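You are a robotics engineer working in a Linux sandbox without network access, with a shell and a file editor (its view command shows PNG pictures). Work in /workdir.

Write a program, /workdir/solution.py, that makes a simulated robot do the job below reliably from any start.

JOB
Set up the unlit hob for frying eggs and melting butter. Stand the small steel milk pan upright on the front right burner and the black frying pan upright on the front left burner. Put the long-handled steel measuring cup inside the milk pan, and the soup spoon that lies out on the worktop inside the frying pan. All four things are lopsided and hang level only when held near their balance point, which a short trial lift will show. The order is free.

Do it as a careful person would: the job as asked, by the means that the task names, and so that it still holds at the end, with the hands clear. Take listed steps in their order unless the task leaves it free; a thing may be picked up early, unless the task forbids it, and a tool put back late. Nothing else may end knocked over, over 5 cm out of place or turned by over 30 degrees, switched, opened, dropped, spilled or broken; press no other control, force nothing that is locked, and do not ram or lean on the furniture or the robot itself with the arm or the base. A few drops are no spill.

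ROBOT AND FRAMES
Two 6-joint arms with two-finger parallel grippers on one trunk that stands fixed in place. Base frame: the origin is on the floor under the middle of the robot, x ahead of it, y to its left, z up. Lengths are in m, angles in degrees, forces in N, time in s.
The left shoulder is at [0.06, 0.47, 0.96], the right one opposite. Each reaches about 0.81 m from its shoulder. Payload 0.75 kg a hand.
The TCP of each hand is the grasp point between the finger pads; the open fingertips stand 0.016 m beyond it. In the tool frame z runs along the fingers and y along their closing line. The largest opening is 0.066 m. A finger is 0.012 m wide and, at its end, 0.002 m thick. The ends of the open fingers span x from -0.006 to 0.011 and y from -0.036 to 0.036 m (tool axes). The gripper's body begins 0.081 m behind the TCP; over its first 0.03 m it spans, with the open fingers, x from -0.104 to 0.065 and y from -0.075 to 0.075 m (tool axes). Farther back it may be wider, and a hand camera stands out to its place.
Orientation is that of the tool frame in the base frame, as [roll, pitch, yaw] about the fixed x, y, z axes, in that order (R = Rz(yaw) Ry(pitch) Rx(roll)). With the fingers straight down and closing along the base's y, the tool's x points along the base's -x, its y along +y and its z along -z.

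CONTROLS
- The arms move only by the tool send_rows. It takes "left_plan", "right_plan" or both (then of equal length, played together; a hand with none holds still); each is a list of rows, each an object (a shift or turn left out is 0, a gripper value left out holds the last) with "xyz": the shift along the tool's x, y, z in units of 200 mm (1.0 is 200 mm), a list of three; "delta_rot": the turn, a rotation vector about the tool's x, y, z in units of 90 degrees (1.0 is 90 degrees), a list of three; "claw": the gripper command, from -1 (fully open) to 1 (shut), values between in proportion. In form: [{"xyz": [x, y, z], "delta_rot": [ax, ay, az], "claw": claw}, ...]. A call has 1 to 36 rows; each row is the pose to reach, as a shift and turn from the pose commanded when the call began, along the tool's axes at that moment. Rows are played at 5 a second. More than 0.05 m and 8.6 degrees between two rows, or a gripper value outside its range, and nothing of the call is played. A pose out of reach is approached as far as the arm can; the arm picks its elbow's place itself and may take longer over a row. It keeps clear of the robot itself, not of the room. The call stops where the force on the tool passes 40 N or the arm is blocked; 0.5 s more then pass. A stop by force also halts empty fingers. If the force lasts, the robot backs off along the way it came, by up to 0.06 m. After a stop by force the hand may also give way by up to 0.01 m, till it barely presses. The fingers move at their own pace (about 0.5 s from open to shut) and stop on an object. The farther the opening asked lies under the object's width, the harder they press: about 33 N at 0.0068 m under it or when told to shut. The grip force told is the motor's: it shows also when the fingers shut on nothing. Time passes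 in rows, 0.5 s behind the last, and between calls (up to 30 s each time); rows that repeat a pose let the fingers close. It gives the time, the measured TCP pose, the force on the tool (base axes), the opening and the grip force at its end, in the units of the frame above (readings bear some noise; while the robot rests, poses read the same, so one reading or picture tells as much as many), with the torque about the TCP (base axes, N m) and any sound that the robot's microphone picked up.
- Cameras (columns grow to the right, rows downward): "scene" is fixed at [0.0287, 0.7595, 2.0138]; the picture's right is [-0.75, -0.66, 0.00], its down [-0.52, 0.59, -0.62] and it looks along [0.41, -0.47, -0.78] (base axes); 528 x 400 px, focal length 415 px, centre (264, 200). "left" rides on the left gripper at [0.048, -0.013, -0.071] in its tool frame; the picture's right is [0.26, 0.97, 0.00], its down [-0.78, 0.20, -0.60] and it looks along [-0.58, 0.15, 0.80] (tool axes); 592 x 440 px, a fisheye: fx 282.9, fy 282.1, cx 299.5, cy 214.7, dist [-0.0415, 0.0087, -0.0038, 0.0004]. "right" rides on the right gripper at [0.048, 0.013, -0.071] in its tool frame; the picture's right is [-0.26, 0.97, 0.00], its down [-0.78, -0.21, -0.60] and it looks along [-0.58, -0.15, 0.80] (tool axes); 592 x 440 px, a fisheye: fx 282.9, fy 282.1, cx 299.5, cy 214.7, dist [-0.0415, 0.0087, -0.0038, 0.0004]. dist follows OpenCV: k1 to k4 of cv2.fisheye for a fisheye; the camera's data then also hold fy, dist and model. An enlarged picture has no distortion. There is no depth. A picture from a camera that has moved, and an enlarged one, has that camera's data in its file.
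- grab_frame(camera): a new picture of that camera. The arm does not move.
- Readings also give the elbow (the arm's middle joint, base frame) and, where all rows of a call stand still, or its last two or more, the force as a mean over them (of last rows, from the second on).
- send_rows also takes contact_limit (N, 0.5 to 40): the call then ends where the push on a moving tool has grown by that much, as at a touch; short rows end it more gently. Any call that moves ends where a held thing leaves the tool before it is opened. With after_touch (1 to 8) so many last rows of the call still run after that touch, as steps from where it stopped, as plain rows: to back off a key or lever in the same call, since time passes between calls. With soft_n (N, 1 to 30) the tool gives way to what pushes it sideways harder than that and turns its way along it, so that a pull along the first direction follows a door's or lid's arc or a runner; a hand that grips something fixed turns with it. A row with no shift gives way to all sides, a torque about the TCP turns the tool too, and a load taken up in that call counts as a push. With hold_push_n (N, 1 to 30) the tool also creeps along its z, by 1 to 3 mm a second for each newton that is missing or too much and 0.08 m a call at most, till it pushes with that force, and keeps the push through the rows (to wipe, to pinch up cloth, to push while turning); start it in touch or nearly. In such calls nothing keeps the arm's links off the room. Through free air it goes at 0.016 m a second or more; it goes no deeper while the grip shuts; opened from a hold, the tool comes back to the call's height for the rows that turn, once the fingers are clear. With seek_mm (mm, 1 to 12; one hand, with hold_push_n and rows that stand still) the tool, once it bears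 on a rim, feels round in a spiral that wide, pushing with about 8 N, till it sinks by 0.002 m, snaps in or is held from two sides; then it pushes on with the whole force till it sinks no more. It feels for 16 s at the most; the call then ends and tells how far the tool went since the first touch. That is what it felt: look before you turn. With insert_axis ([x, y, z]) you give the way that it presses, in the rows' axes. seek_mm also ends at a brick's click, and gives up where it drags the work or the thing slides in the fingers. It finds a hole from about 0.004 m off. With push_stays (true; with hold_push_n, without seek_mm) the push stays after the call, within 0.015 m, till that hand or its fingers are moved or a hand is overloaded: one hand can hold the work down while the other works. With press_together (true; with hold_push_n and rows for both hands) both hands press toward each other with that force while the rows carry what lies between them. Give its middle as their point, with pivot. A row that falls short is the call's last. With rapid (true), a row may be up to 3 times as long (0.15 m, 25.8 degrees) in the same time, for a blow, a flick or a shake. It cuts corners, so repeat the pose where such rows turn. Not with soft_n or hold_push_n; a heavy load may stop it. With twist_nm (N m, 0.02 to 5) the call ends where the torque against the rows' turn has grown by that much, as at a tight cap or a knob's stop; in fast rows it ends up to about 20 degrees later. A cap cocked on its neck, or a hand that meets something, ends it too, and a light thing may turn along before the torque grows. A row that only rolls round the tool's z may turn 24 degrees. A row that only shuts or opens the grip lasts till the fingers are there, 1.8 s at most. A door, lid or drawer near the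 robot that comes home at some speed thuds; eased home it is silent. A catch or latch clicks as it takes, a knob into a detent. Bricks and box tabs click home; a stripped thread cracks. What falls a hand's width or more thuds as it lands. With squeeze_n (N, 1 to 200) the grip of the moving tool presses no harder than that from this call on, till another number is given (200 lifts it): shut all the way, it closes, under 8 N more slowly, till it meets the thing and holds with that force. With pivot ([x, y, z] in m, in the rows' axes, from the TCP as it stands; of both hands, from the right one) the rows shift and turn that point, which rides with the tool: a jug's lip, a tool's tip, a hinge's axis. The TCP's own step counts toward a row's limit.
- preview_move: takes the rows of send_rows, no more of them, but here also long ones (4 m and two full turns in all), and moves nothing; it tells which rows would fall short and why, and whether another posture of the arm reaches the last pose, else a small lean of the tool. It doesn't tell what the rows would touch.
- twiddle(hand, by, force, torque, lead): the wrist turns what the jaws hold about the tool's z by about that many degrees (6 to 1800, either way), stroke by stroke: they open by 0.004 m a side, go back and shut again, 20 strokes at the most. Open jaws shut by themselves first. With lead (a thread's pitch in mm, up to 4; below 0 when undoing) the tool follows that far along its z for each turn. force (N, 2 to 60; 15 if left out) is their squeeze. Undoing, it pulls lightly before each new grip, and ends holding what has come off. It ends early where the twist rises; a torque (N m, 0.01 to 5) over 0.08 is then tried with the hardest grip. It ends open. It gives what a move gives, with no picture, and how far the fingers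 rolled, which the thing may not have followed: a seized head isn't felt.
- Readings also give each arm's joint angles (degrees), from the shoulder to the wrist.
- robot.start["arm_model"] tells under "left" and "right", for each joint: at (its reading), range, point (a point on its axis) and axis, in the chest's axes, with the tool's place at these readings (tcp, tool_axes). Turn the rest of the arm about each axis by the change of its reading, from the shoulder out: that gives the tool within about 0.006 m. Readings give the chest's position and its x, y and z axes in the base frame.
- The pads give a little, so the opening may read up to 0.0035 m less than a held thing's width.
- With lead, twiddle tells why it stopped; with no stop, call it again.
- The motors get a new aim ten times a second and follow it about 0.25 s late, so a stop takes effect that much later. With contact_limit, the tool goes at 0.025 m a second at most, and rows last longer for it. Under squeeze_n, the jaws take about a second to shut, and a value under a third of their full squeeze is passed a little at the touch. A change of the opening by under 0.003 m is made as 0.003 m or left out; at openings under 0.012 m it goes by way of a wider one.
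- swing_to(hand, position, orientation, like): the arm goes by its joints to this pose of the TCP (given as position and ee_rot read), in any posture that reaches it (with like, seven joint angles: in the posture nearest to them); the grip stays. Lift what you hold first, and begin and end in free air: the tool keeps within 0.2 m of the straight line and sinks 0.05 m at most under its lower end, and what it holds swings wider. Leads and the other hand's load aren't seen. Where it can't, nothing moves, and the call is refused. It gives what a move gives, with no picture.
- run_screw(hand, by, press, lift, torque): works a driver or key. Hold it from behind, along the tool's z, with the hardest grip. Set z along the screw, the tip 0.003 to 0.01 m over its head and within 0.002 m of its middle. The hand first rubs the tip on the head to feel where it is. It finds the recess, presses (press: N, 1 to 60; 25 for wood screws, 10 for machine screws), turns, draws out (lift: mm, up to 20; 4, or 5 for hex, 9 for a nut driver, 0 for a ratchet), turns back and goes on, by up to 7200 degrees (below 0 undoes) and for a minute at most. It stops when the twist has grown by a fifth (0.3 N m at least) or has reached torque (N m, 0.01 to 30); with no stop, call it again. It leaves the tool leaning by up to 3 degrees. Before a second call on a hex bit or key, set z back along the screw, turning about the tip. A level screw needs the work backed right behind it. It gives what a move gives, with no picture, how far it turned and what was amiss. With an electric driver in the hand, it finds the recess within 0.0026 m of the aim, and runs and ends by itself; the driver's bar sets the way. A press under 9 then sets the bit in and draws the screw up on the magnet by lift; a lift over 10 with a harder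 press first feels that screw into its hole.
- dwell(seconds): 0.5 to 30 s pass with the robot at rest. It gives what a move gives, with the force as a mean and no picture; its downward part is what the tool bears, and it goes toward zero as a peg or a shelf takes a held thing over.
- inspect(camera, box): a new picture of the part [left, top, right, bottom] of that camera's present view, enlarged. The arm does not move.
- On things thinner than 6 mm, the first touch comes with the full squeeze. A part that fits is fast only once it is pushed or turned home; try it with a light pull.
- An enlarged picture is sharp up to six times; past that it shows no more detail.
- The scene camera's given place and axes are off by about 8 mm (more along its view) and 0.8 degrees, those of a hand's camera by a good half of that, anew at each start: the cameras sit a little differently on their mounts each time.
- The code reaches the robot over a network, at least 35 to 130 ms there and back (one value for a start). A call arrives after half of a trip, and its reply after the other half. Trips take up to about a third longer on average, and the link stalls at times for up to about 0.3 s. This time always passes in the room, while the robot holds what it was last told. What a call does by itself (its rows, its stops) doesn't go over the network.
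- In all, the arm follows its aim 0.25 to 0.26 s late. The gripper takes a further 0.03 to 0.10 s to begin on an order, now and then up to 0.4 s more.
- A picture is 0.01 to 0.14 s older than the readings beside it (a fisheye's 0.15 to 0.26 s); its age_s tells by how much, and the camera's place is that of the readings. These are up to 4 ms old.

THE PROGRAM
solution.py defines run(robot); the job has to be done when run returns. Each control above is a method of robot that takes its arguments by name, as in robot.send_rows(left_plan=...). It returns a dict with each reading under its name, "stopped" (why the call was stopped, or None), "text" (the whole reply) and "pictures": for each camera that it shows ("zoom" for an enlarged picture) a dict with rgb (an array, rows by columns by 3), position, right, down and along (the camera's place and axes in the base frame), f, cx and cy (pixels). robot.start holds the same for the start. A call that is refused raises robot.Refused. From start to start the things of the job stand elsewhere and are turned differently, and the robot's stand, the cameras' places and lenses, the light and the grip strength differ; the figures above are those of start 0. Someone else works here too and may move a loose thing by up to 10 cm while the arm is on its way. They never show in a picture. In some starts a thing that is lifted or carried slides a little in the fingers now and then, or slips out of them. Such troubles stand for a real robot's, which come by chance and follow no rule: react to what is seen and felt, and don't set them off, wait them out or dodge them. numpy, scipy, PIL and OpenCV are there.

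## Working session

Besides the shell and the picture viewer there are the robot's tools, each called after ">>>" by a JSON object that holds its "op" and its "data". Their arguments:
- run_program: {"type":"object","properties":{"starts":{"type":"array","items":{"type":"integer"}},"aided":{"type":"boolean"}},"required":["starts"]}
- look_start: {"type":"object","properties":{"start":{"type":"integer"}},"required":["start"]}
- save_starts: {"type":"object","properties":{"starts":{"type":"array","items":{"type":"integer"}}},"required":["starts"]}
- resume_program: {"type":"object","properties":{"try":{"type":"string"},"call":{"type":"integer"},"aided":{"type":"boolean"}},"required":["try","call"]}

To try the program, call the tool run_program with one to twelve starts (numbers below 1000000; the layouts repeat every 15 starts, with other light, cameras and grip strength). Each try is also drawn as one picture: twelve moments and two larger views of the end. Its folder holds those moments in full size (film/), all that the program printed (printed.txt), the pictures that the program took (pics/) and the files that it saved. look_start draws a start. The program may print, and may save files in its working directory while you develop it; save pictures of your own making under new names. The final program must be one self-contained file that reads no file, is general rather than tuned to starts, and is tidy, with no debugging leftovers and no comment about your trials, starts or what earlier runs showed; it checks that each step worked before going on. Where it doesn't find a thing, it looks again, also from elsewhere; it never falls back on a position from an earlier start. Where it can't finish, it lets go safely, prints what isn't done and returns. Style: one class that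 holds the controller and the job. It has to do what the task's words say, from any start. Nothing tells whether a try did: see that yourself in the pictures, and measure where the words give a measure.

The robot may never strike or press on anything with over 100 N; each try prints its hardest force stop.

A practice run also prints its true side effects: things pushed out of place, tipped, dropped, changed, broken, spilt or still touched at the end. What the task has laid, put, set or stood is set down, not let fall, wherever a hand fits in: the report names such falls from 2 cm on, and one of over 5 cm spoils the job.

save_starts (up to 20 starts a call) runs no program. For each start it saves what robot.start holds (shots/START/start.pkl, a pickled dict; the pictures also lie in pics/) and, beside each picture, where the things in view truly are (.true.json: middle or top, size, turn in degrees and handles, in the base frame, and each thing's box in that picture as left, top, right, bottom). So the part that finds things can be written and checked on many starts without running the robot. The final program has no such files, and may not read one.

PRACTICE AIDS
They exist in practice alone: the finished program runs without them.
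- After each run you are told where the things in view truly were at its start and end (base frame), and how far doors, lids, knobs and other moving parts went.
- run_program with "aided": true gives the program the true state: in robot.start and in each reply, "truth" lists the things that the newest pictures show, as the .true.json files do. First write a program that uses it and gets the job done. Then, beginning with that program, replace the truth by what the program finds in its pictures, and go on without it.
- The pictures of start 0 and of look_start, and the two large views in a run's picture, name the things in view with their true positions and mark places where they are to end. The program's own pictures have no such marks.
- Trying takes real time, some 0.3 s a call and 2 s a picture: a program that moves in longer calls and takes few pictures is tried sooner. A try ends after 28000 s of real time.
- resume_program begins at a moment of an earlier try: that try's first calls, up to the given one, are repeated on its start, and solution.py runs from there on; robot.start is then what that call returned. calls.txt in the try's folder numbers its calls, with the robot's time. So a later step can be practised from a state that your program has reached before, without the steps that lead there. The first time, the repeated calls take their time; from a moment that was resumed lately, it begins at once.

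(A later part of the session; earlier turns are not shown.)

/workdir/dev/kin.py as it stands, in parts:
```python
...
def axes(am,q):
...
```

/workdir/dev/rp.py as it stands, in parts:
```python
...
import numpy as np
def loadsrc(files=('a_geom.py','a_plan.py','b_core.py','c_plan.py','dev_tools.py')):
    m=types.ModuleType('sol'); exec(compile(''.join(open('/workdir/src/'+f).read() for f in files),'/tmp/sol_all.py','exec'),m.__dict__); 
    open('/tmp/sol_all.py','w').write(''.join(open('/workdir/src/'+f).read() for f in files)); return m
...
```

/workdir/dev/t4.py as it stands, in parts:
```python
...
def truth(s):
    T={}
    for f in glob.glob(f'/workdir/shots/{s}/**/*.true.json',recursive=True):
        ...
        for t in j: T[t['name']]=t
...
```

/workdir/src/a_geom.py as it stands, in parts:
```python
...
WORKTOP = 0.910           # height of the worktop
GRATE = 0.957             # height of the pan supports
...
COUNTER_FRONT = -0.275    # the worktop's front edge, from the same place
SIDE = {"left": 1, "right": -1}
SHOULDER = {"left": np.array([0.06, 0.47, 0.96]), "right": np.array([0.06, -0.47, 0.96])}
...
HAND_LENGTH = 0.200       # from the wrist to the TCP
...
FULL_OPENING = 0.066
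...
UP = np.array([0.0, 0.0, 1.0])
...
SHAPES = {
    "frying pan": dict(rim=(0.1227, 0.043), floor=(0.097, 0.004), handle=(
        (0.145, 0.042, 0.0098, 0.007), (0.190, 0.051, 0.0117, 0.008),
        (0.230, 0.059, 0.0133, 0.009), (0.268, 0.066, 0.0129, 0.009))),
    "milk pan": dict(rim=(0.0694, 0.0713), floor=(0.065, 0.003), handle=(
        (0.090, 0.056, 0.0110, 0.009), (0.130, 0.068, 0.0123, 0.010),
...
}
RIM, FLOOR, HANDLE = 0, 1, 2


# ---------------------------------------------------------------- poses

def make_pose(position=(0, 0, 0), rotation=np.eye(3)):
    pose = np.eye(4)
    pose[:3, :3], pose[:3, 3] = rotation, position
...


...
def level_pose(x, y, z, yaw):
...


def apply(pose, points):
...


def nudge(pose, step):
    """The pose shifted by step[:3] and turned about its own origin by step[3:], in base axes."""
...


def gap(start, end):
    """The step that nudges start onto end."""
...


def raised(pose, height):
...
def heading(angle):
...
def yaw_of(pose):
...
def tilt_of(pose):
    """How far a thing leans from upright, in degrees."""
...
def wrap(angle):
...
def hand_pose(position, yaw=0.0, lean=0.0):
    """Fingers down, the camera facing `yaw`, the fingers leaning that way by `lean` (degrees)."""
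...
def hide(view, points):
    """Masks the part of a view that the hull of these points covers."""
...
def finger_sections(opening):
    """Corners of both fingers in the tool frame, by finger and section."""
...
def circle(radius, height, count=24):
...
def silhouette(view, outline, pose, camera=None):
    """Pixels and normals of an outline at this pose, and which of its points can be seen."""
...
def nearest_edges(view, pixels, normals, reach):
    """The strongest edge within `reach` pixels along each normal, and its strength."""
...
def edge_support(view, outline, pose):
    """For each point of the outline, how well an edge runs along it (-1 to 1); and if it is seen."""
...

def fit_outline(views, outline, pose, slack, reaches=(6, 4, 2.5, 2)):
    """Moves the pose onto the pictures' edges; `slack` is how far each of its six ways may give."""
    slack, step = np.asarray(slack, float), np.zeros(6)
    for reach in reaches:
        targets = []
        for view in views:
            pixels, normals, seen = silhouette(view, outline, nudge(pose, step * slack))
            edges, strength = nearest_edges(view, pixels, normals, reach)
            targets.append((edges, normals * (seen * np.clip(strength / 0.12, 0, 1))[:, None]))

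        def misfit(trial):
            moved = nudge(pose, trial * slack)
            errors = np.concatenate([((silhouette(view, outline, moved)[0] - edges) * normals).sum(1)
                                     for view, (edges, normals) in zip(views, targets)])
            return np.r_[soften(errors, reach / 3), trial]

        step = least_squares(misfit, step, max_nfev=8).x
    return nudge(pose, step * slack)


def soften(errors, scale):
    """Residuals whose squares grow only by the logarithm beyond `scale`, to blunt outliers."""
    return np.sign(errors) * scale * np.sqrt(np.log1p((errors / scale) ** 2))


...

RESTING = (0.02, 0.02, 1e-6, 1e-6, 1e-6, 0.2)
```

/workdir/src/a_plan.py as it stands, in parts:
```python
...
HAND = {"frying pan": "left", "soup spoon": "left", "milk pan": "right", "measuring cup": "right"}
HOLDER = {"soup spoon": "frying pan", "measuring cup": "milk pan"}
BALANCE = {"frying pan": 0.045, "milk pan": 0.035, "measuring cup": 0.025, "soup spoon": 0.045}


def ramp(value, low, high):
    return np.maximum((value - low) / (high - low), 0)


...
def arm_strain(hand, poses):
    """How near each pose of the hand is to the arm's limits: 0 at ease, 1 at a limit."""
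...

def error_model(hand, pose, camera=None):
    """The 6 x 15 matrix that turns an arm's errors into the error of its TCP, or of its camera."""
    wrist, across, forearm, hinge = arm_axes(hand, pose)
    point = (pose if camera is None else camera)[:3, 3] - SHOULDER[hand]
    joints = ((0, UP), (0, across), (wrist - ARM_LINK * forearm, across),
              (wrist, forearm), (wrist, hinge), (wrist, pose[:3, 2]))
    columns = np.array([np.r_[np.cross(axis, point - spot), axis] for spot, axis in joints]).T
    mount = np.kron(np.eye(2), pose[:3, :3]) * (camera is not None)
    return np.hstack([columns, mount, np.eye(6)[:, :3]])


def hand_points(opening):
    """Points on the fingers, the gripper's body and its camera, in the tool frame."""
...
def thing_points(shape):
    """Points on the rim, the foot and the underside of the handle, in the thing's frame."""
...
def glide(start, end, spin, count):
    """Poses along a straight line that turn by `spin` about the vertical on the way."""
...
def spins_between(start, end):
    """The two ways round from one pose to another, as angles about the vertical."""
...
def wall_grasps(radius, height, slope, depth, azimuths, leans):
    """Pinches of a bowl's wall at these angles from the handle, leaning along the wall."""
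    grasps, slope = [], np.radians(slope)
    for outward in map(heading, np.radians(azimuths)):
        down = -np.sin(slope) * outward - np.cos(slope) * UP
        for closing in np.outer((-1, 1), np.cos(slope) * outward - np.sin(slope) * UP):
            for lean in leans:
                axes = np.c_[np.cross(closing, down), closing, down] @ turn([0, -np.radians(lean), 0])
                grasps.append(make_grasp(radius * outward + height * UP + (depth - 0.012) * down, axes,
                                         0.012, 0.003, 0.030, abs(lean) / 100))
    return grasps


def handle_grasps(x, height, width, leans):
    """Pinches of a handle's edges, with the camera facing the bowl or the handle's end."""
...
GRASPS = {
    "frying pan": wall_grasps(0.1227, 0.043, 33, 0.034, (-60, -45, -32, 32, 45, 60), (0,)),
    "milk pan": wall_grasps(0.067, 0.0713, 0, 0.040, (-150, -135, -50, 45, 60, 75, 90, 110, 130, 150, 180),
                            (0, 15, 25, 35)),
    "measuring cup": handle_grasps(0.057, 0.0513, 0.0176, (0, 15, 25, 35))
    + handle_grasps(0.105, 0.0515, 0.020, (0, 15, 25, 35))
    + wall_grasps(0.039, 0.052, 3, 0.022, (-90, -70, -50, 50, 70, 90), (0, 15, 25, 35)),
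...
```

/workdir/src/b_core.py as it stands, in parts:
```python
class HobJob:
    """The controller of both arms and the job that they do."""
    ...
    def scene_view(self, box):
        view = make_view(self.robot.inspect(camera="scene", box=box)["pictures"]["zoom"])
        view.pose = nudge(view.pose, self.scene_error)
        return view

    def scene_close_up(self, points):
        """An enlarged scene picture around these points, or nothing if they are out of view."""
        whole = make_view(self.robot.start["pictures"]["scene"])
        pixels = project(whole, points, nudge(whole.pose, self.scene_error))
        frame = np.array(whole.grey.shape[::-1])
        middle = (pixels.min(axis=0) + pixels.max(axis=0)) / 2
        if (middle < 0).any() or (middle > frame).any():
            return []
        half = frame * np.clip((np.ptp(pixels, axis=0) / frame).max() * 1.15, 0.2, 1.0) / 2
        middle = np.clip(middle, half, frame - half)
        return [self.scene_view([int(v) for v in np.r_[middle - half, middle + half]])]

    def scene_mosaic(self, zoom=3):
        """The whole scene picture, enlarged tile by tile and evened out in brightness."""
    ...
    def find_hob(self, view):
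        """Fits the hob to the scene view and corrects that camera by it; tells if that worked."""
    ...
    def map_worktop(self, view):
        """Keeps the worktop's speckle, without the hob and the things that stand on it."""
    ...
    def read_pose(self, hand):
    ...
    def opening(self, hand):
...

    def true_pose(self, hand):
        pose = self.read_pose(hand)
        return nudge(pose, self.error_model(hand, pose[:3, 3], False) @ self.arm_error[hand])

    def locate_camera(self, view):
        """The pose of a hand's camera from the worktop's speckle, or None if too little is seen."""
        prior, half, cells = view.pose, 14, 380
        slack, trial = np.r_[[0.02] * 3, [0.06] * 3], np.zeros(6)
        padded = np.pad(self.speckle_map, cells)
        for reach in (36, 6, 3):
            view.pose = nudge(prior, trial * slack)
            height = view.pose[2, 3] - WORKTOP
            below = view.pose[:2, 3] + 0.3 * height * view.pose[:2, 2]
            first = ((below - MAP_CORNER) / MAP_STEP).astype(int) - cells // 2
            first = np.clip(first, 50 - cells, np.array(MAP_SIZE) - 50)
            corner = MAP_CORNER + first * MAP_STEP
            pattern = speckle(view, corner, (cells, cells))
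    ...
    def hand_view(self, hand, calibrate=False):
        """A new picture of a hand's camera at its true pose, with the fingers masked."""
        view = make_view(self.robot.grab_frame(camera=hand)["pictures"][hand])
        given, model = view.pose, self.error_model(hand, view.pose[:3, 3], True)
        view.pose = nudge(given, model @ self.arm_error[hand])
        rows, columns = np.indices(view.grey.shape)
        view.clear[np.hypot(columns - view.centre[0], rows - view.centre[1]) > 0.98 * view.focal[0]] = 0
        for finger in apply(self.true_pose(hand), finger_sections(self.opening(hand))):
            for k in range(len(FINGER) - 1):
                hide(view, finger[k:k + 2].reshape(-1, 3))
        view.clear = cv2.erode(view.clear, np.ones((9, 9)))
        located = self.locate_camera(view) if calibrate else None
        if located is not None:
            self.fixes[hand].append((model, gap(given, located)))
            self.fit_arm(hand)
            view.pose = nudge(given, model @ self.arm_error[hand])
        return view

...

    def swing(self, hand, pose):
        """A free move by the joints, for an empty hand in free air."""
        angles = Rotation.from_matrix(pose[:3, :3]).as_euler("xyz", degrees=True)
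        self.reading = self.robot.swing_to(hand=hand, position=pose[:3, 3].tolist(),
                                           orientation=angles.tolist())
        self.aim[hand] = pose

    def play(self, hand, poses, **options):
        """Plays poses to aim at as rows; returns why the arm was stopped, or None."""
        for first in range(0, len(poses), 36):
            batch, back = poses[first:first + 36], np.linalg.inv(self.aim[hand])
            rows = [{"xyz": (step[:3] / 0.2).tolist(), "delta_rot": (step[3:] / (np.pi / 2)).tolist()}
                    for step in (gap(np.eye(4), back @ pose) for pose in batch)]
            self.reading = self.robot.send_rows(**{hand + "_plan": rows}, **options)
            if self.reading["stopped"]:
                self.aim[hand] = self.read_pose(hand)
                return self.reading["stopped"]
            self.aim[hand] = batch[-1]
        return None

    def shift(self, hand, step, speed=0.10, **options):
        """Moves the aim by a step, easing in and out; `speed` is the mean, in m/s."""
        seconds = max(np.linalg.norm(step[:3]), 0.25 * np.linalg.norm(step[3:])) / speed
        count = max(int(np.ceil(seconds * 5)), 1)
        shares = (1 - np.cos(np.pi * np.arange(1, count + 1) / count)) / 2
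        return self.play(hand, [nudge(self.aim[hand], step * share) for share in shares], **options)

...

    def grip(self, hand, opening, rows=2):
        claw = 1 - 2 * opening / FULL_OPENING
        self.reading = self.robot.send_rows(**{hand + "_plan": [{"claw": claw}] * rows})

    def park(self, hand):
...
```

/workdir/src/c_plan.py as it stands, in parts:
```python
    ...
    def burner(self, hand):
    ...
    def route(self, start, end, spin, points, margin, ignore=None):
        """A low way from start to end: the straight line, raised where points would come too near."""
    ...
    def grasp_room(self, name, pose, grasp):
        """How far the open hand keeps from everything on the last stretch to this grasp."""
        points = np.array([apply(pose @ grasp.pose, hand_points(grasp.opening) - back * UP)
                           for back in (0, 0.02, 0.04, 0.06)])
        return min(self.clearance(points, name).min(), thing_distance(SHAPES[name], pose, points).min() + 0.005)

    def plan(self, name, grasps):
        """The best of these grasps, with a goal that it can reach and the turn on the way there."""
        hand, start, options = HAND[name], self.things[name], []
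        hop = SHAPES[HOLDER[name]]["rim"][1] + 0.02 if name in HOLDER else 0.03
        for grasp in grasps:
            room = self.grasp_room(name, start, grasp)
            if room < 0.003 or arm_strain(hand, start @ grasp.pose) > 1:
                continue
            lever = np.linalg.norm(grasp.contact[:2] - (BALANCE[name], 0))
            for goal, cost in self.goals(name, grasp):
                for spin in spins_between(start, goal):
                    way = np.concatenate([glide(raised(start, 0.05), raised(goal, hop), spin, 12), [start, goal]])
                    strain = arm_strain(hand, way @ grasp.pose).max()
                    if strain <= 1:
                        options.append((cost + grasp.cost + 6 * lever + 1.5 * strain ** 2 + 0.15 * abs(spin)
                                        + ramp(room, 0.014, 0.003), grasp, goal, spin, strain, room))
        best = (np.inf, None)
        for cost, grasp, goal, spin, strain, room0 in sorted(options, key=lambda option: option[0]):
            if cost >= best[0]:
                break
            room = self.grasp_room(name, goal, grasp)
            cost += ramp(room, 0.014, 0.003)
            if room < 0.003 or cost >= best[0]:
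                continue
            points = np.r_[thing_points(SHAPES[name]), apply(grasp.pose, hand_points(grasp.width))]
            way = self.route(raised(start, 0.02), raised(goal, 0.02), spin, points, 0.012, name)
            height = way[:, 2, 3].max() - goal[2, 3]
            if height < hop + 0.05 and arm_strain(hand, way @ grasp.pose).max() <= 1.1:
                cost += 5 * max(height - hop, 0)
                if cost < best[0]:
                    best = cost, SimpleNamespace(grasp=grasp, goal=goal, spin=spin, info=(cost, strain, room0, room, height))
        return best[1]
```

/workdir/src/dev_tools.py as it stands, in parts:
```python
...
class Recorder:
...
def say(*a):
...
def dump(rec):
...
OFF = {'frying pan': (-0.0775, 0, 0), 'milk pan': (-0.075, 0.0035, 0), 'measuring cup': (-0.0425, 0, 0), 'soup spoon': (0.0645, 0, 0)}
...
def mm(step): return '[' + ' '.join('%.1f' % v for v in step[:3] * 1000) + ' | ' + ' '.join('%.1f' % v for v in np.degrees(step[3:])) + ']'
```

```bash
cd /workdir/src; python3 - <<'E'
g=open('a_geom.py').read()
old=g[g.index('def fit_outline'):g.index('def soften')]
new='''def fit_outline(views, outline, pose, slack, reaches=(6, 4, 2.5, 2), pivot=None):
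    """Moves the pose onto the pictures' edges; `slack` is its play along and about the pivot's axes."""
    pivot = make_pose(pose[:3, 3]) if pivot is None else pivot
    carried, step = np.linalg.inv(pivot) @ pose, np.zeros(6)

    def moved(trial):
        return pivot @ nudge(np.eye(4), trial * slack) @ carried

    for reach in reaches:
        targets = []
        for view in views:
            pixels, normals, seen = silhouette(view, outline, moved(step))
            edges, strength = nearest_edges(view, pixels, normals, reach)
            targets.append((edges, normals * (seen * np.clip(strength / 0.12, 0, 1))[:, None]))

        def misfit(trial):
            errors = [((silhouette(view, outline, moved(trial))[0] - edges) * normals).sum(axis=1)
                      for view, (edges, normals) in zip(views, targets)]
            return np.r_[soften(np.concatenate(errors), reach / 3), trial]

        step = least_squares(misfit, step, max_nfev=8).x
    return moved(step)


'''
g=g.replace(old,new)
g=g.replace('''

RESTING = (0.02, 0.02, 1e-6, 1e-6, 1e-6, 0.2)''','')
g=g.replace("RIM, FLOOR, HANDLE = 0, 1, 2\n","""RIM, FLOOR, HANDLE = 0, 1, 2

# The play of a fit along and about three axes: a thing that stands, leans, or hangs in the fingers.
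RESTING = (0.02, 0.02, 1e-6, 1e-6, 1e-6, 0.2)
LEANING = (0.01, 0.01, 0.005, 0.1, 0.1, 0.2)
HANGING = (0.004, 0.001, 0.003, 0.03, 0.1, 0.04)
""")
g=g.replace('''def fit_outline(''','''def visible_score(views, outline, pose):
    """How well whatever can be seen of a thing shows at this pose, on the same scale."""
    support, seen = np.sum([edge_support(view, outline, pose) for view in views], axis=(0, 2))
    return float(support / (seen + 10))


def fit_outline(''')
open('a_geom.py','w').write(g)

s=open('a_plan.py').read()
s=s.replace('wall_grasps(0.1227, 0.043, 33, 0.034, (-60, -45, -32, 32, 45, 60), (0,))','wall_grasps(0.1227, 0.043, 33, 0.032, (-60, -45, -35, 35, 45, 60), (0,))')
s=s.replace('0.012, 0.003, 0.030, abs(lean)','0.012, 0.003, 0.028, abs(lean)')
s=s.replace('handle_grasps(0.057, 0.0513, 0.0176, (0, 15, 25, 35))','handle_grasps(0.057, 0.0513, 0.0176, (-15, 0, 15, 25, 35))').replace('handle_grasps(0.105, 0.0515, 0.020, (0, 15, 25, 35))','handle_grasps(0.105, 0.0515, 0.020, (-15, 0, 15, 25, 35))')
open('a_plan.py','w').write(s)

c=open('c_plan.py').read()
c=c.replace('''                           for back in (0, 0.02, 0.04, 0.06)])
''','''                           for back in (0, 0.02, 0.04, 0.06)])
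        points[..., 2] = np.maximum(points[..., 2], pose[2, 3] + 0.02)    # what it stands on is no obstacle
''')
c=c.replace('''np.concatenate([glide(raised(start, 0.05), raised(goal, hop), spin, 12), [start, goal]])
                    strain = arm_strain(hand, way @ grasp.pose).max()''','''glide(raised(start, 0.05), raised(goal, hop), spin, 12)
                    strain = max(arm_strain(hand, np.concatenate([way, [goal]]) @ grasp.pose).max(), at_start)''')
c=c.replace('''            if room < 0.003 or arm_strain(hand, start @ grasp.pose) > 1:
''','''            at_start = arm_strain(hand, np.array([start @ grasp.pose, backed(start @ grasp.pose, STAND_OFF)])).max()
            if room < 0.003 or at_start > 1:
''')
c=c.replace('''        hop = SHAPES[HOLDER[name]]["rim"][1] + 0.02 if name in HOLDER else 0.03
''','''        hop = hop_height(name)
''')
c=c.replace("self.route(raised(start, 0.02), raised(goal, 0.02), spin, points, 0.012, name)","self.route(raised(start, 0.02), raised(goal, hop), spin, points, 0.012, name)")
open('c_plan.py','w').write(c)

s=open('a_plan.py').read()
s=s.replace('''def ramp(''','''STAND_OFF = 0.065         # from a grasp, where the hand stops to look


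def hop_height(name):
    """How high over its goal a thing arrives: clear of the support, or of its pan's rim."""
    return 0.02 + (SHAPES[HOLDER[name]]["rim"][1] - 0.005 if name in HOLDER else 0)


def backed(pose, distance):
    return pose @ make_pose(-distance * UP)


def ramp(''').replace('"soup spoon": 0.045}\n\n\nSTAND_OFF','"soup spoon": 0.045}\nSTAND_OFF')
open('a_plan.py','w').write(s)

b=open('b_core.py').read()
old=b[b.index('    def error_model'):b.index('    def locate_camera')]
new='''    def true_pose(self, hand):
        pose = self.read_pose(hand)
        return nudge(pose, error_model(hand, pose) @ self.arm_error[hand])

    def as_read(self, hand, pose):
        """What the arm reads when its hand truly has this pose."""
        read = pose
        for _ in range(2):
            read = nudge(pose, -error_model(hand, read) @ self.arm_error[hand])
        return read

    def lag(self, hand):
        """How far the aim leads the hand; the soft joints turn it into force."""
        return gap(self.read_pose(hand), self.aim[hand])

'''
b=b.replace(old,new)
b=b.replace("given, model = view.pose, self.error_model(hand, view.pose[:3, 3], True)","given, model = view.pose, error_model(hand, self.read_pose(hand), view.pose)")
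old=b[b.index('    def swing('):b.index('    def play(')]
new='''    def swing(self, hand, pose):
        """A free move by the joints, for an empty hand high over the worktop."""
        angles = Rotation.from_matrix(pose[:3, :3]).as_euler("xyz", degrees=True)
        self.reading = self.robot.swing_to(hand=hand, position=pose[:3, 3].tolist(),
                                           orientation=angles.tolist(), like=[0, 0, 0, 90, 0, 90, 0])
        self.aim[hand] = self.read_pose(hand) if self.reading["stopped"] else pose

'''
b=b.replace(old,new)
old=b[b.index('    def shift('):b.index('    def grip(')]
new='''    def trace(self, hand, aims, speed):
        """Leads the aim through these poses, easing in and out; `speed` is the mean, in m/s."""
        aims = [self.aim[hand], *aims]
        steps = np.array([gap(a, b) for a, b in zip(aims, aims[1:])])
        lengths = np.maximum(np.linalg.norm(steps[:, :3], axis=1), 0.3 * np.linalg.norm(steps[:, 3:], axis=1))
        marks = np.r_[0, np.cumsum(lengths + 1e-9)]
        count = int(5 * marks[-1] / speed) + 1
        places = np.interp(marks[-1] * (1 - np.cos(np.pi * np.arange(1, count + 1) / count)) / 2,
                           marks, np.arange(len(marks)))
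        legs = np.minimum(places.astype(int), len(steps) - 1)
        return self.play(hand, [nudge(aims[leg], steps[leg] * (place - leg)) for leg, place in zip(legs, places)])

    def shift(self, hand, step, speed=0.06):
        return self.trace(hand, [nudge(self.aim[hand], step)], speed)

    def follow(self, hand, poses, speed):
        """Takes the true hand along a way, aiming high enough for it not to sag under it."""
        lag = self.lag(hand)
        lag[:3] = max(lag[2], 0.012) * UP
        return self.trace(hand, [nudge(self.as_read(hand, pose), lag) for pose in poses], speed)

    def move(self, hand, target, tolerance=0.004, tries=4):
        """Takes the true hand a short way to a pose, and corrects what the soft joints leave."""
        for attempt in range(tries):
            error = gap(self.true_pose(hand), target)
            if max(np.linalg.norm(error[:3]), 0.1 * np.linalg.norm(error[3:])) < tolerance:
                break
            stopped = self.shift(hand, error * (0.85 if attempt else 1))
            if stopped:
                return stopped
        return None

'''
b=b.replace(old,new)
b=b.replace('''        view.pose = nudge(view.pose, self.scene_error)
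        return view
''','''        view.pose = nudge(view.pose, self.scene_error)
        self.hide_arms(view)
        return view

    def hide_arms(self, view):
        cube = np.array(np.meshgrid(*[(-1, 1)] * 3)).reshape(3, -1).T
        for hand in SIDE:
            pose, elbow = self.true_pose(hand), self.reading[hand + "_elbow"]
            wrist = backed(pose, HAND_LENGTH)[:3, 3]
            for ends in ((SHOULDER[hand], elbow), (elbow, wrist), (wrist, backed(pose, 0.1)[:3, 3])):
                hide(view, np.vstack([end + 0.035 * cube for end in ends]))
            hide(view, apply(pose, cube * (0.08, 0.04, 0.015) - (0.02, 0, 0.095)))
            for finger in apply(pose, finger_sections(self.opening(hand))):
                hide(view, finger.reshape(-1, 3))
''')
open('b_core.py','w').write(b)
E
cat > d_job.py <<'E'

    # ------------------------------------------------------------ looking for things

    def middle(self, name):
        """The middle of a thing with its handle, where it was last seen."""
        shape = SHAPES[name]
        return apply(self.things[name], ((shape["handle"][-1][0] - shape["rim"][0]) / 2, 0, 0))

    def close_up(self, name, pose, margin=0.02):
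        points = apply(pose, thing_points(SHAPES[name]))
        return self.scene_close_up(np.vstack([points + shift for shift in circle(margin, 0, 4)]))

    def survey(self, hand):
        """Pictures of the hand's side of the worktop, from postures that also calibrate its arm."""
        side, front, views = SIDE[hand], self.hob[0, 3] + COUNTER_FRONT, []
        self.rise(hand)
        for x, y, z, yaw, lean in ((0.0, 0.42, 1.14, 0, 0), (0.0, 0.70, 1.14, 0, 0), (0.11, 0.72, 1.11, -80, 0),
                                   (0.16, 0.60, 1.10, 0, 30), (0.14, 0.45, 1.12, 80, 15)):
            self.swing(hand, hand_pose((front + x, side * y, z), side * yaw, lean))
            views.append(self.hand_view(hand, calibrate=True))
        return views

    def look_around(self, hand, spot):
        """Two pictures of a spot from different sides."""
        away = spot - SHOULDER[hand]
        distance, views = np.hypot(*away[:2]), []
        for aside in (-0.5, 0.5):
            facing = np.arctan2(away[1], away[0]) + aside
            position = spot - np.clip(distance - 0.25, 0.03, 0.12) * heading(facing)
            position[2] = 1.11
            self.travel(hand, hand_pose(position, np.degrees(facing), np.interp(distance, (0.5, 0.62), (0, 20))))
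            views.append(self.hand_view(hand, calibrate=True))
        return views

    def search(self, name, views, low, high):
        """Looks for a thing between two corners and keeps its pose; tells if it is there."""
        fits = [search_outline(views, SHAPES[name], self.outlines[name], low, high, level)
                for level in (WORKTOP, GRATE)]
        score, pose = max(fits, key=lambda fit: fit[0])
        if score >= FOUND:
            self.things[name] = pose
        return score >= FOUND

    def search_side(self, name, views):
        x, y = self.hob[:2, 3]
        near, far = sorted((y, SIDE[HAND[name]] * 1.05))
        return self.search(name, views, np.array([x + COUNTER_FRONT, near]), np.array([x + 0.25, far]))

    def look_for(self, name):
        """Finds a thing again: near its last place, or else anywhere on its side."""
        hand = HAND[name]
        self.grip(hand, FULL_OPENING)
        if name in self.things:
            spot = self.things[name][:2, 3]
            views = self.look_around(hand, self.middle(name)) + self.close_up(name, self.things[name], 0.12)
            if self.search(name, views, spot - 0.15, spot + 0.15):
                return True
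        self.things.pop(name, None)
        views = self.survey(hand)
        self.park(hand)
        return self.search_side(name, views + [self.scene_mosaic()])

    def track(self, name, views, slack=RESTING):
        """Refits a thing close to its last pose; tells if it is still there."""
        pose = fit_outline(views, self.outlines[name], self.things[name], slack, (10, 6, 3, 2))
        there = visible_score(views[:1], self.outlines[name], pose) >= TRACKED
        if there:
            self.things[name] = pose
        return there

    def glance(self, name):
        return [self.hand_view(HAND[name])] + self.close_up(name, self.things[name])

    # ------------------------------------------------------------ handling

    def travel(self, hand, target):
        """Takes the empty hand to a pose, over whatever is in the way."""
        if self.true_pose(hand)[0, 3] < 0.15:
            self.swing(hand, hand_pose((0.30, SIDE[hand] * 0.42, 1.14)))
        start = self.true_pose(hand)
        spin = min(spins_between(start, target), key=lambda spin: 0.01 * abs(spin)
                   + arm_strain(hand, glide(start, target, spin, 40)).max())
        way = self.route(start, target, spin, hand_points(self.opening(hand)), 0.025)
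        return self.follow(hand, [*way, target], 0.14)

    def rise(self, hand):
        """Takes the empty hand up and toward its shoulder, from where it can swing freely."""
        pose = self.true_pose(hand)
        if pose[2, 3] < 1.11 or pose[0, 3] > 0.45:
            away = pose[:3, 3] - SHOULDER[hand]
            facing = np.arctan2(away[1], away[0])
            self.travel(hand, hand_pose(SHOULDER[hand] + 0.32 * heading(facing) + 0.18 * UP, np.degrees(facing)))

    def reach(self, name, grasp):
        """Brings the open fingers round a thing; tells if it was still there to be gripped."""
        hand, planned = HAND[name], self.things[name]
        self.grip(hand, grasp.opening)
        if self.travel(hand, backed(planned @ grasp.pose, STAND_OFF)):
            return False
        for distance in (STAND_OFF, 0.045, 0.012):
            stopped = self.move(hand, backed(self.things[name] @ grasp.pose, distance), 0.003)
            if stopped or not self.track(name, self.glance(name)):
                return False
            if np.abs(gap(planned @ grasp.pose, self.things[name] @ grasp.pose) * (1, 1, 1, 0.1, 0.1, 0.1)).max() > 0.02:
                return False
        return not self.move(hand, self.things[name] @ grasp.pose, 0.002)

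    def holds(self, hand, grasp):
        return max(0.0004, grasp.width - 0.0045) < self.opening(hand) < grasp.width + 0.005

    def refit_held(self, name, held):
        """The pose of a thing in the tool frame, measured anew; None if it isn't seen there."""
        pose = self.true_pose(HAND[name])
        self.things[name] = pose @ held
        views = self.glance(name)
        self.things[name] = fit_outline(views, self.outlines[name], pose @ held, HANGING, (14, 8, 4, 2.5, 2), pose)
        if visible_score(views[:1], self.outlines[name], self.things[name]) < TRACKED:
            return None
        return np.linalg.inv(pose) @ self.things[name]

    def lift(self, name, grasp):
        """Grips and makes a short trial lift; gives the thing's pose in the hand, or None."""
        hand = HAND[name]
        held = np.linalg.inv(self.true_pose(hand)) @ self.things[name]
        self.grip(hand, 0, rows=4)
        if not self.holds(hand, grasp):
            return None
        height = self.true_pose(hand)[2, 3] + 0.02
        for _ in range(4):
            missing = height - self.true_pose(hand)[2, 3]
            if missing > 0.004 and (self.shift(hand, np.r_[(missing + 0.006) * UP, 0, 0, 0], 0.04)
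                                    or not self.holds(hand, grasp)):
                return None
        return self.refit_held(name, held)

    def carry(self, name, plan, held):
        """Carries a thing low and level to above its goal; gives its pose in the hand there."""
        hand, grip = HAND[name], np.linalg.inv(held)
        x, y, z = self.things[name][:3, 3]
        start, end = level_pose(x, y, z + 0.005, yaw_of(self.things[name])), raised(plan.goal, hop_height(name))
        spin = min(spins_between(start, end), key=lambda spin: abs(spin - plan.spin))
        points = np.r_[thing_points(SHAPES[name]), apply(grip, hand_points(plan.grasp.width))]
        way = self.route(start, end, spin, points, 0.012, name)
        if self.follow(hand, np.concatenate([[start], way, [end]]) @ grip, 0.09) or not self.holds(hand, plan.grasp):
            return None
        return self.refit_held(name, held)

    def set_down(self, name, goal, held):
        """Lowers a thing till it stands; tells if it stayed in the fingers on the way."""
        hand = HAND[name]
        target = goal @ np.linalg.inv(held)
        for height in (hop_height(name), 0.012):
            if self.move(hand, raised(target, height), 0.003):
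                return False
        free = self.lag(hand)[2]
        for _ in range(14):
            error = gap(self.true_pose(hand), target)
            if self.lag(hand)[2] < free - 0.007 or error[2] > 0.008:
                break
            if self.shift(hand, np.r_[0.5 * error[:2], -0.004, 0, 0, 0]):
                return False
        return True

    def let_go(self, hand, opening):
        """Opens the fingers and draws them back along themselves."""
        self.grip(hand, opening, rows=3)
        pose = self.true_pose(hand)
        self.follow(hand, [pose, backed(pose, STAND_OFF)], 0.06)

    def in_place(self, name):
        pose = self.things[name]
        if name not in HOLDER:
            offset = pose[:3, 3] - self.burner(HAND[name])[:3, 3]
            return np.linalg.norm(offset) < 0.02 and tilt_of(pose) < 6
        holder = HOLDER[name]
        bowl = self.middle(name) if name == "soup spoon" else pose[:3, 3]
        x, y, z = apply(np.linalg.inv(self.things[holder]), bowl)
        return np.hypot(x, y) < 0.45 * SHAPES[holder]["floor"][0] and z < 0.025 and tilt_of(pose) < 25

    def try_to_place(self, name):
        """One go at taking a thing to its goal; tells if it is seen there afterwards."""
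        hand = HAND[name]
        plan = self.plan(name, GRASPS[name])
        if plan is None:
            return False
        held = self.lift(name, plan.grasp) if self.reach(name, plan.grasp) else None
        if held is not None:
            held = self.carry(name, plan, held)
        standing = held is not None and self.set_down(name, plan.goal, held)
        if standing:
            self.things[name] = plan.goal
        self.let_go(hand, plan.grasp.opening)
        return standing and self.track(name, self.glance(name), LEANING) and self.in_place(name)

    def place(self, name):
        for _ in range(4):
            if name in self.things and (self.in_place(name) or self.try_to_place(name)):
                return True
            self.look_for(name)
        return False

    def run(self):
        for hand in SIDE:
            self.park(hand)
        scene = self.scene_mosaic()
        if not self.find_hob(scene):
            print("Nothing is done: the hob wasn't found.")
            return
        self.map_worktop(scene)
        for hand in SIDE:
            names = [name for name in HAND if HAND[name] == hand]
            views = self.survey(hand) + [scene]
            for name in names:
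                self.search_side(name, views)
            for name in names:
                if not self.place(name):
                    print("Not done:", name)
                    break
            self.rise(hand)
            self.park(hand)
E
python3 - <<'E'
s=open('/workdir/src/a_plan.py').read()
s=s.replace("STAND_OFF = 0.065 ","FOUND, TRACKED = 0.35, 0.25\nSTAND_OFF = 0.065 ")
open('/workdir/src/a_plan.py','w').write(s)
E
cat > trace.py <<'E'

import traceback
class Traced(HobJob):
    depth = 0
    def W(s):
        b = s.robot.truth.get('front left burner')
        if b is None or s.hob is None: return None
        return s.hob @ np.linalg.inv(make_pose([b['top'][0], b['top'][1] - 0.225, WORKTOP]))
    def err(s, name):
        t = s.robot.truth.get(name); W = s.W()
        if t is None or W is None or name not in s.things: return ''
        p = s.things[name]; c = apply(p, np.r_[-np.array(OFF[name][:2]) * (-1 if name == 'soup spoon' else 1), HALF[name]])
        dy = np.degrees(wrap(yaw_of(np.linalg.inv(W) @ p) - np.radians(t['yaw'] + (180 if name == 'soup spoon' else 0))))
        return 'err %s yaw %.1f tilt %.1f/%s truth %s' % (np.round(1000 * (c - apply(W, t['centre'])), 1).tolist(), dy, tilt_of(p), t['tilt'], t['centre'] + [t['yaw']] + t['foot_top_z'])
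    def state(s, hand):
        r = s.reading
        return '#%d t %.0f at %s lag %s F %s open %.4f' % (len(s.robot.log) - 1, r['t'], np.round(s.true_pose(hand)[:3, 3], 4).tolist(), mm(s.lag(hand)), r[hand + '_contact_force'], s.opening(hand))
    def play(s, hand, poses, **k):
        r = HobJob.play(s, hand, poses, **k); say('      play', len(poses), s.state(hand), r or ''); 
        if r: print('STOP', s.reading['t'], r)
        return r
    def grip(s, hand, opening, rows=2):
        HobJob.grip(s, hand, opening, rows); say('      grip', opening, s.state(hand))
    def plan(s, name, grasps):
        p = HobJob.plan(s, name, PICK(name, grasps))
        if p is None: say('PLAN', name, None); print('no plan', name); return p
        c = p.grasp.contact
        say('PLAN', name, 'r %.3f az %4.0f tilt %2.0f' % (np.hypot(*c[:2]), np.degrees(np.arctan2(c[1], c[0])), 180 - tilt_of(p.grasp.pose)), 'yaw %4.0f>%4.0f' % (np.degrees(yaw_of(s.things[name])), np.degrees(yaw_of(p.goal))), 'cost %.2f strain %.2f room %.3f %.3f h %.2f' % p.info)
        return p
    def fit_arm(s, hand):
        m, e = s.fixes[hand][-1]; before = e - m @ s.arm_error[hand]; HobJob.fit_arm(s, hand)
        say('    fix', len(s.fixes[hand]), mm(before), 'mount', mm(s.arm_error[hand][6:12]))
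SCORES = []
def _wrap_score(f):
    def g(*a):
        v = f(*a); SCORES.append(round(v, 2)); return v
    return g
visible_score = _wrap_score(visible_score)
_so = search_outline
def search_outline(*a):
    r = _so(*a); SCORES.append(round(r[0], 2)); return r
def _wrap(n):
    def f(s, name, *a):
        if n in ('reach', 'lift', 'carry', 'set_down', 'look_for', 'try_to_place'): say(' >', n, name)
        SCORES.clear(); t0 = time.process_time()
        r = getattr(HobJob, n)(s, name, *a)
        ok = r is not None and r is not False and not (isinstance(r, np.bool_) and not r)
        say('  <', n, name, 'ok' if ok else 'FAIL', list(SCORES), '#%d' % (len(s.robot.log) - 1), s.err(name), 'cpu %.1f' % (time.process_time() - t0))
        if not ok: print('fail', n, name, list(SCORES), 't', s.reading['t'])
        SCORES.clear()
        return r
    setattr(Traced, n, f)
for n in ('search', 'track', 'refit_held', 'reach', 'lift', 'carry', 'set_down', 'look_for', 'try_to_place'): _wrap(n)
HALF = {'frying pan': 0.038, 'milk pan': 0.049, 'measuring cup': 0.026, 'soup spoon': 0.009}
def PICK(name, grasps): return grasps
def run(robot):
    rec = Recorder(robot)
    try: Traced(rec).run()
    except Exception: print(traceback.format_exc()[-900:]); say(traceback.format_exc())
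    finally: dump(rec)
E
cat > ../build.sh <<'E'
#!/bin/bash
cd /workdir/src
cat a_geom.py a_plan.py b_core.py c_plan.py d_job.py dev_tools.py trace.py "$@" > ../solution.py
python3 -m pyflakes ../solution.py 2>/dev/null | head; python3 -c "import sys; sys.path.insert(0,'..'); import solution"
E
chmod +x ../build.sh; ../build.sh; cd ../dev; sed -i "s/'c_plan.py','dev_tools.py')/'c_plan.py','d_job.py','dev_tools.py')/" rp.py; python3 t4.py | grep -v milk
```

```text
0 frying r 0.112 az  -35 tilt 33 yaw  178> 180 spin    2 cost 1.48 strain 0.00 room 0.010 0.010 h 0.02 0.1s
0 soup s r 0.050 az    0 tilt 25 yaw   73> -30 spin -103 cost 1.70 strain 0.79 room 0.016 0.016 h 0.06 0.4s
0 measur r 0.105 az    0 tilt 35 yaw  177>-135 spin   48 cost 2.26 strain 0.75 room 0.012 0.012 h 0.09 0.7s
1 frying r 0.112 az   35 tilt 33 yaw   90>  90 spin    0 cost 1.28 strain 0.00 room 0.010 0.010 h 0.02 0.1s
1 soup s r 0.050 az    0 tilt 35 yaw  180> 150 spin  -30 cost 1.15 strain 0.64 room 0.016 0.014 h 0.08 0.2s
1 measur r 0.105 az    0 tilt 35 yaw  104>-135 spin  121 cost 1.59 strain 0.00 room 0.012 0.012 h 0.09 0.9s
2 frying r 0.112 az   35 tilt 33 yaw   90>  90 spin    0 cost 1.28 strain 0.00 room 0.010 0.010 h 0.02 0.1s
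2 soup s r 0.050 az    0 tilt 35 yaw  108> 150 spin   42 cost 0.63 strain 0.29 room 0.016 0.014 h 0.06 0.2s
2 measur r 0.105 az    0 tilt 35 yaw -145>-150 spin   -5 cost 1.43 strain 0.00 room 0.012 0.012 h 0.12 1.3s
3 frying r 0.112 az   35 tilt 33 yaw   90>  90 spin    0 cost 1.28 strain 0.00 room 0.010 0.010 h 0.02 0.1s
3 soup s r 0.050 az    0 tilt 35 yaw   90> 150 spin   60 cost 1.16 strain 0.64 room 0.016 0.014 h 0.06 0.6s
3 measur r 0.038 az   50 tilt 15 yaw   48>  60 spin   12 cost 1.93 strain 0.65 room 0.013 0.005 h 0.09 0.8s
4 frying r 0.112 az   35 tilt 33 yaw   92>  90 spin   -2 cost 1.28 strain 0.00 room 0.010 0.010 h 0.02 0.1s
4 soup s r 0.050 az    0 tilt 25 yaw  -70> -60 spin   10 cost 0.65 strain 0.31 room 0.016 0.016 h 0.06 0.4s
4 measur r 0.105 az    0 tilt 15 yaw -166>-165 spin    1 cost 1.28 strain 0.24 room 0.012 0.012 h 0.11 1.8s
5 frying r 0.112 az   35 tilt 33 yaw   90>  90 spin    0 cost 1.28 strain 0.00 room 0.010 0.010 h 0.02 0.1s
5 soup s r 0.050 az    0 tilt 25 yaw   90> 120 spin   30 cost 0.63 strain 0.42 room 0.016 0.016 h 0.06 0.2s
5 measur r 0.038 az  -50 tilt 15 yaw   12>   0 spin  -12 cost 1.64 strain 0.43 room 0.013 0.005 h 0.10 1.7s
6 frying r 0.112 az   35 tilt 33 yaw   90>  90 spin    0 cost 1.28 strain 0.00 room 0.010 0.010 h 0.02 0.1s
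6 soup s r 0.050 az    0 tilt 35 yaw  -82> 180 spin  -98 cost 0.71 strain 0.13 room 0.016 0.014 h 0.07 0.4s
6 measur r 0.105 az    0 tilt 35 yaw -170>-135 spin   35 cost 1.42 strain 0.18 room 0.012 0.012 h 0.09 0.8s
7 frying r 0.112 az   35 tilt 33 yaw   90>  90 spin    0 cost 1.28 strain 0.00 room 0.010 0.010 h 0.02 0.1s
7 soup s r 0.050 az    0 tilt 35 yaw  -95> 150 spin -115 cost 0.81 strain 0.29 room 0.016 0.014 h 0.06 0.2s
7 measur r 0.057 az    0 tilt 35 yaw  -47>  15 spin   62 cost 2.30 strain 0.39 room 0.008 0.008 h 0.09 0.9s
8 frying r 0.112 az  -35 tilt 33 yaw  175> 180 spin    5 cost 1.50 strain 0.10 room 0.010 0.010 h 0.02 0.1s
8 soup s r 0.050 az    0 tilt 35 yaw  180> 180 spin    0 cost 0.58 strain 0.37 room 0.016 0.014 h 0.06 0.2s
8 measur r 0.105 az    0 tilt 15 yaw -166>-135 spin   31 cost 1.22 strain 0.18 room 0.012 0.012 h 0.09 1.1s
9 frying r 0.112 az   35 tilt 33 yaw   90>  90 spin    0 cost 1.28 strain 0.00 room 0.010 0.010 h 0.02 0.1s
9 soup s r 0.050 az    0 tilt 25 yaw  101> 135 spin   34 cost 0.49 strain 0.28 room 0.016 0.016 h 0.06 0.2s
9 measur r 0.038 az  -50 tilt 15 yaw -110> -30 spin   80 cost 1.59 strain 0.27 room 0.013 0.005 h 0.09 1.1s
10 frying r 0.112 az   35 tilt 33 yaw   90>  90 spin    0 cost 1.28 strain 0.00 room 0.010 0.010 h 0.02 0.1s
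10 soup s r 0.050 az    0 tilt 35 yaw  -77> 150 spin -133 cost 0.85 strain 0.29 room 0.016 0.014 h 0.06 0.5s
10 measur r 0.105 az    0 tilt 35 yaw  108>-135 spin  117 cost 1.59 strain 0.02 room 0.012 0.012 h 0.09 0.6s
11 frying r 0.112 az   35 tilt 33 yaw   90>  90 spin    0 cost 1.28 strain 0.00 room 0.010 0.010 h 0.02 0.1s
11 soup s r 0.050 az    0 tilt 35 yaw  103> 150 spin   47 cost 0.64 strain 0.29 room 0.016 0.014 h 0.06 0.2s
11 measur r 0.105 az    0 tilt 35 yaw  156>-135 spin   69 cost 1.49 strain 0.16 room 0.012 0.012 h 0.09 0.7s
12 frying r 0.112 az   35 tilt 33 yaw   90>  90 spin    0 cost 1.28 strain 0.00 room 0.010 0.010 h 0.02 0.1s
12 soup s r 0.050 az    0 tilt 35 yaw   90> 150 spin   60 cost 0.81 strain 0.42 room 0.016 0.014 h 0.06 0.3s
12 measur r 0.057 az    0 tilt 35 yaw -100>  15 spin  115 cost 2.44 strain 0.39 room 0.008 0.008 h 0.09 0.9s
13 frying r 0.112 az   35 tilt 33 yaw   90>  90 spin    0 cost 1.28 strain 0.00 room 0.010 0.010 h 0.02 0.1s
13 soup s r 0.050 az    0 tilt 35 yaw  106> 120 spin   14 cost 0.59 strain 0.24 room 0.016 0.013 h 0.06 0.3s
13 measur r 0.038 az  -50 tilt 15 yaw   -1> -15 spin  -14 cost 1.33 strain 0.10 room 0.013 0.005 h 0.09 1.1s
14 frying r 0.112 az   35 tilt 33 yaw   90>  90 spin    0 cost 1.28 strain 0.00 room 0.010 0.010 h 0.02 0.1s
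14 soup s r 0.050 az    0 tilt 25 yaw  180> 180 spin   -0 cost 0.41 strain 0.04 room 0.016 0.016 h 0.08 0.8s
14 measur r 0.038 az  -50 tilt 15 yaw   27> -15 spin  -42 cost 1.84 strain 0.55 room 0.013 0.005 h 0.09 1.1s
```

>>> {"op": "run_program", "data": {"starts": [2], "aided": true}}

```text
start 2: the program ran to its end; ended at 292 s after 236 calls; force stops 0; side effects: none; picture: runs/006_start2/film.png
truly, at the start (base frame, m): milk pan middle [0.506, -0.51, 0.959], turned -5.0 degrees; front right burner top [0.585, -0.26, 0.957], turned -90.0 degrees; frying pan middle [0.55, 0.547, 0.948], turned 90.0 degrees; front left burner top [0.585, 0.19, 0.957], turned -90.0 degrees; measuring cup middle [0.468, -0.691, 0.936], turned -145.0 degrees; soup spoon middle [0.351, 0.702, 0.919], turned -72.0 degrees; front left burner knob middle [0.448, 0.097, 0.93], turned to 0.0 degrees (shut 0.0, open 180.0); back left burner knob middle [0.448, 0.031, 0.93], turned to 0.0 degrees (shut 0.0, open 180.0); oven function knob middle [0.316, 0.035, 0.812], turned to -0.0 degrees (shut 0.0, open 180.0); front left burner cap middle [0.585, 0.19, 0.938], turned -90.0 degrees; oven temperature knob middle [0.316, -0.155, 0.812], turned to -0.0 degrees (shut 0.0, open 290.0)
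truly, at the end (base frame, m): milk pan middle [0.578, -0.333, 1.006], turned -89.0 degrees; front right burner top [0.585, -0.26, 0.957], turned -90.0 degrees; frying pan middle [0.583, 0.266, 0.995], turned 93.0 degrees; front left burner top [0.585, 0.19, 0.957], turned -90.0 degrees; measuring cup middle [0.468, -0.691, 0.936], turned -145.0 degrees; soup spoon middle [0.578, 0.186, 0.971], turned -24.0 degrees; oven temperature knob middle [0.316, -0.155, 0.812], turned to -0.0 degrees (shut 0.0, open 290.0); front right burner knob middle [0.448, -0.167, 0.93], turned to 0.0 degrees (shut 0.0, open 180.0); back right burner knob middle [0.448, -0.101, 0.93], turned to 0.0 degrees (shut 0.0, open 180.0); front left burner knob middle [0.448, 0.097, 0.93], turned to 0.0 degrees (shut 0.0, open 180.0); oven function knob middle [0.316, 0.035, 0.812], turned to -0.0 degrees (shut 0.0, open 180.0); middle burner knob middle [0.448, -0.035, 0.93], turned to 0.0 degrees (shut 0.0, open 180.0)
truly, parts that move: front left burner knob turns from 0 (shut) to 180 (open) degrees: 0 at the start, 0 to 0 on the way, 0 at the end; back left burner knob turns from 0 (shut) to 180 (open) degrees: 0 at the start, 0 to 0 on the way, 0 at the end; oven function knob turns from 0 (shut) to 180 (open) degrees: -0 at the start, -0 to -0 on the way, -0 at the end; oven temperature knob turns from 0 (shut) to 290 (open) degrees: -0 at the start, -0 to -0 on the way, -0 at the end; front right burner knob turns from 0 (shut) to 180 (open) degrees: 0 at the start, 0 to 0 on the way, 0 at the end; back right burner knob turns from 0 (shut) to 180 (open) degrees: 0 at the start, 0 to 0 on the way, 0 at the end; middle burner knob turns from 0 (shut) to 180 (open) degrees: 0 at the start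, 0 to 0 on the way, 0 at the end; kettle switch turns from 0 (shut) to 14 (open) degrees: 0 at the start, 0 to 0 on the way, 0 at the end
fail track milk pan [0.13] t 132.5
fail reach milk pan [] t 132.5
fail try_to_place milk pan [] t 136.1
fail refit_held milk pan [0.23] t 160.2
fail lift milk pan [] t 160.2
fail try_to_place milk pan [] t 163.6
fail refit_held milk pan [0.1] t 192.2
fail carry milk pan [] t 192.2
fail try_to_place milk pan [] t 195.6
fail track measuring cup [0.23] t 211.9
fail reach measuring cup [] t 211.9
fail try_to_place measuring cup [] t 215.3
fail track measuring cup [0.24] t 232.8
fail reach measuring cup [] t 232.8
fail try_to_place measuring cup [] t 236.1
fail track measuring cup [0.24] t 253.2
fail reach measuring cup [] t 253.2
fail try_to_place measuring cup [] t 256.6
fail track measuring cup [0.22] t 273.9
fail reach measuring cup [] t 273.9
fail try_to_place measuring cup [] t 277.2
Not done: measuring cup
```

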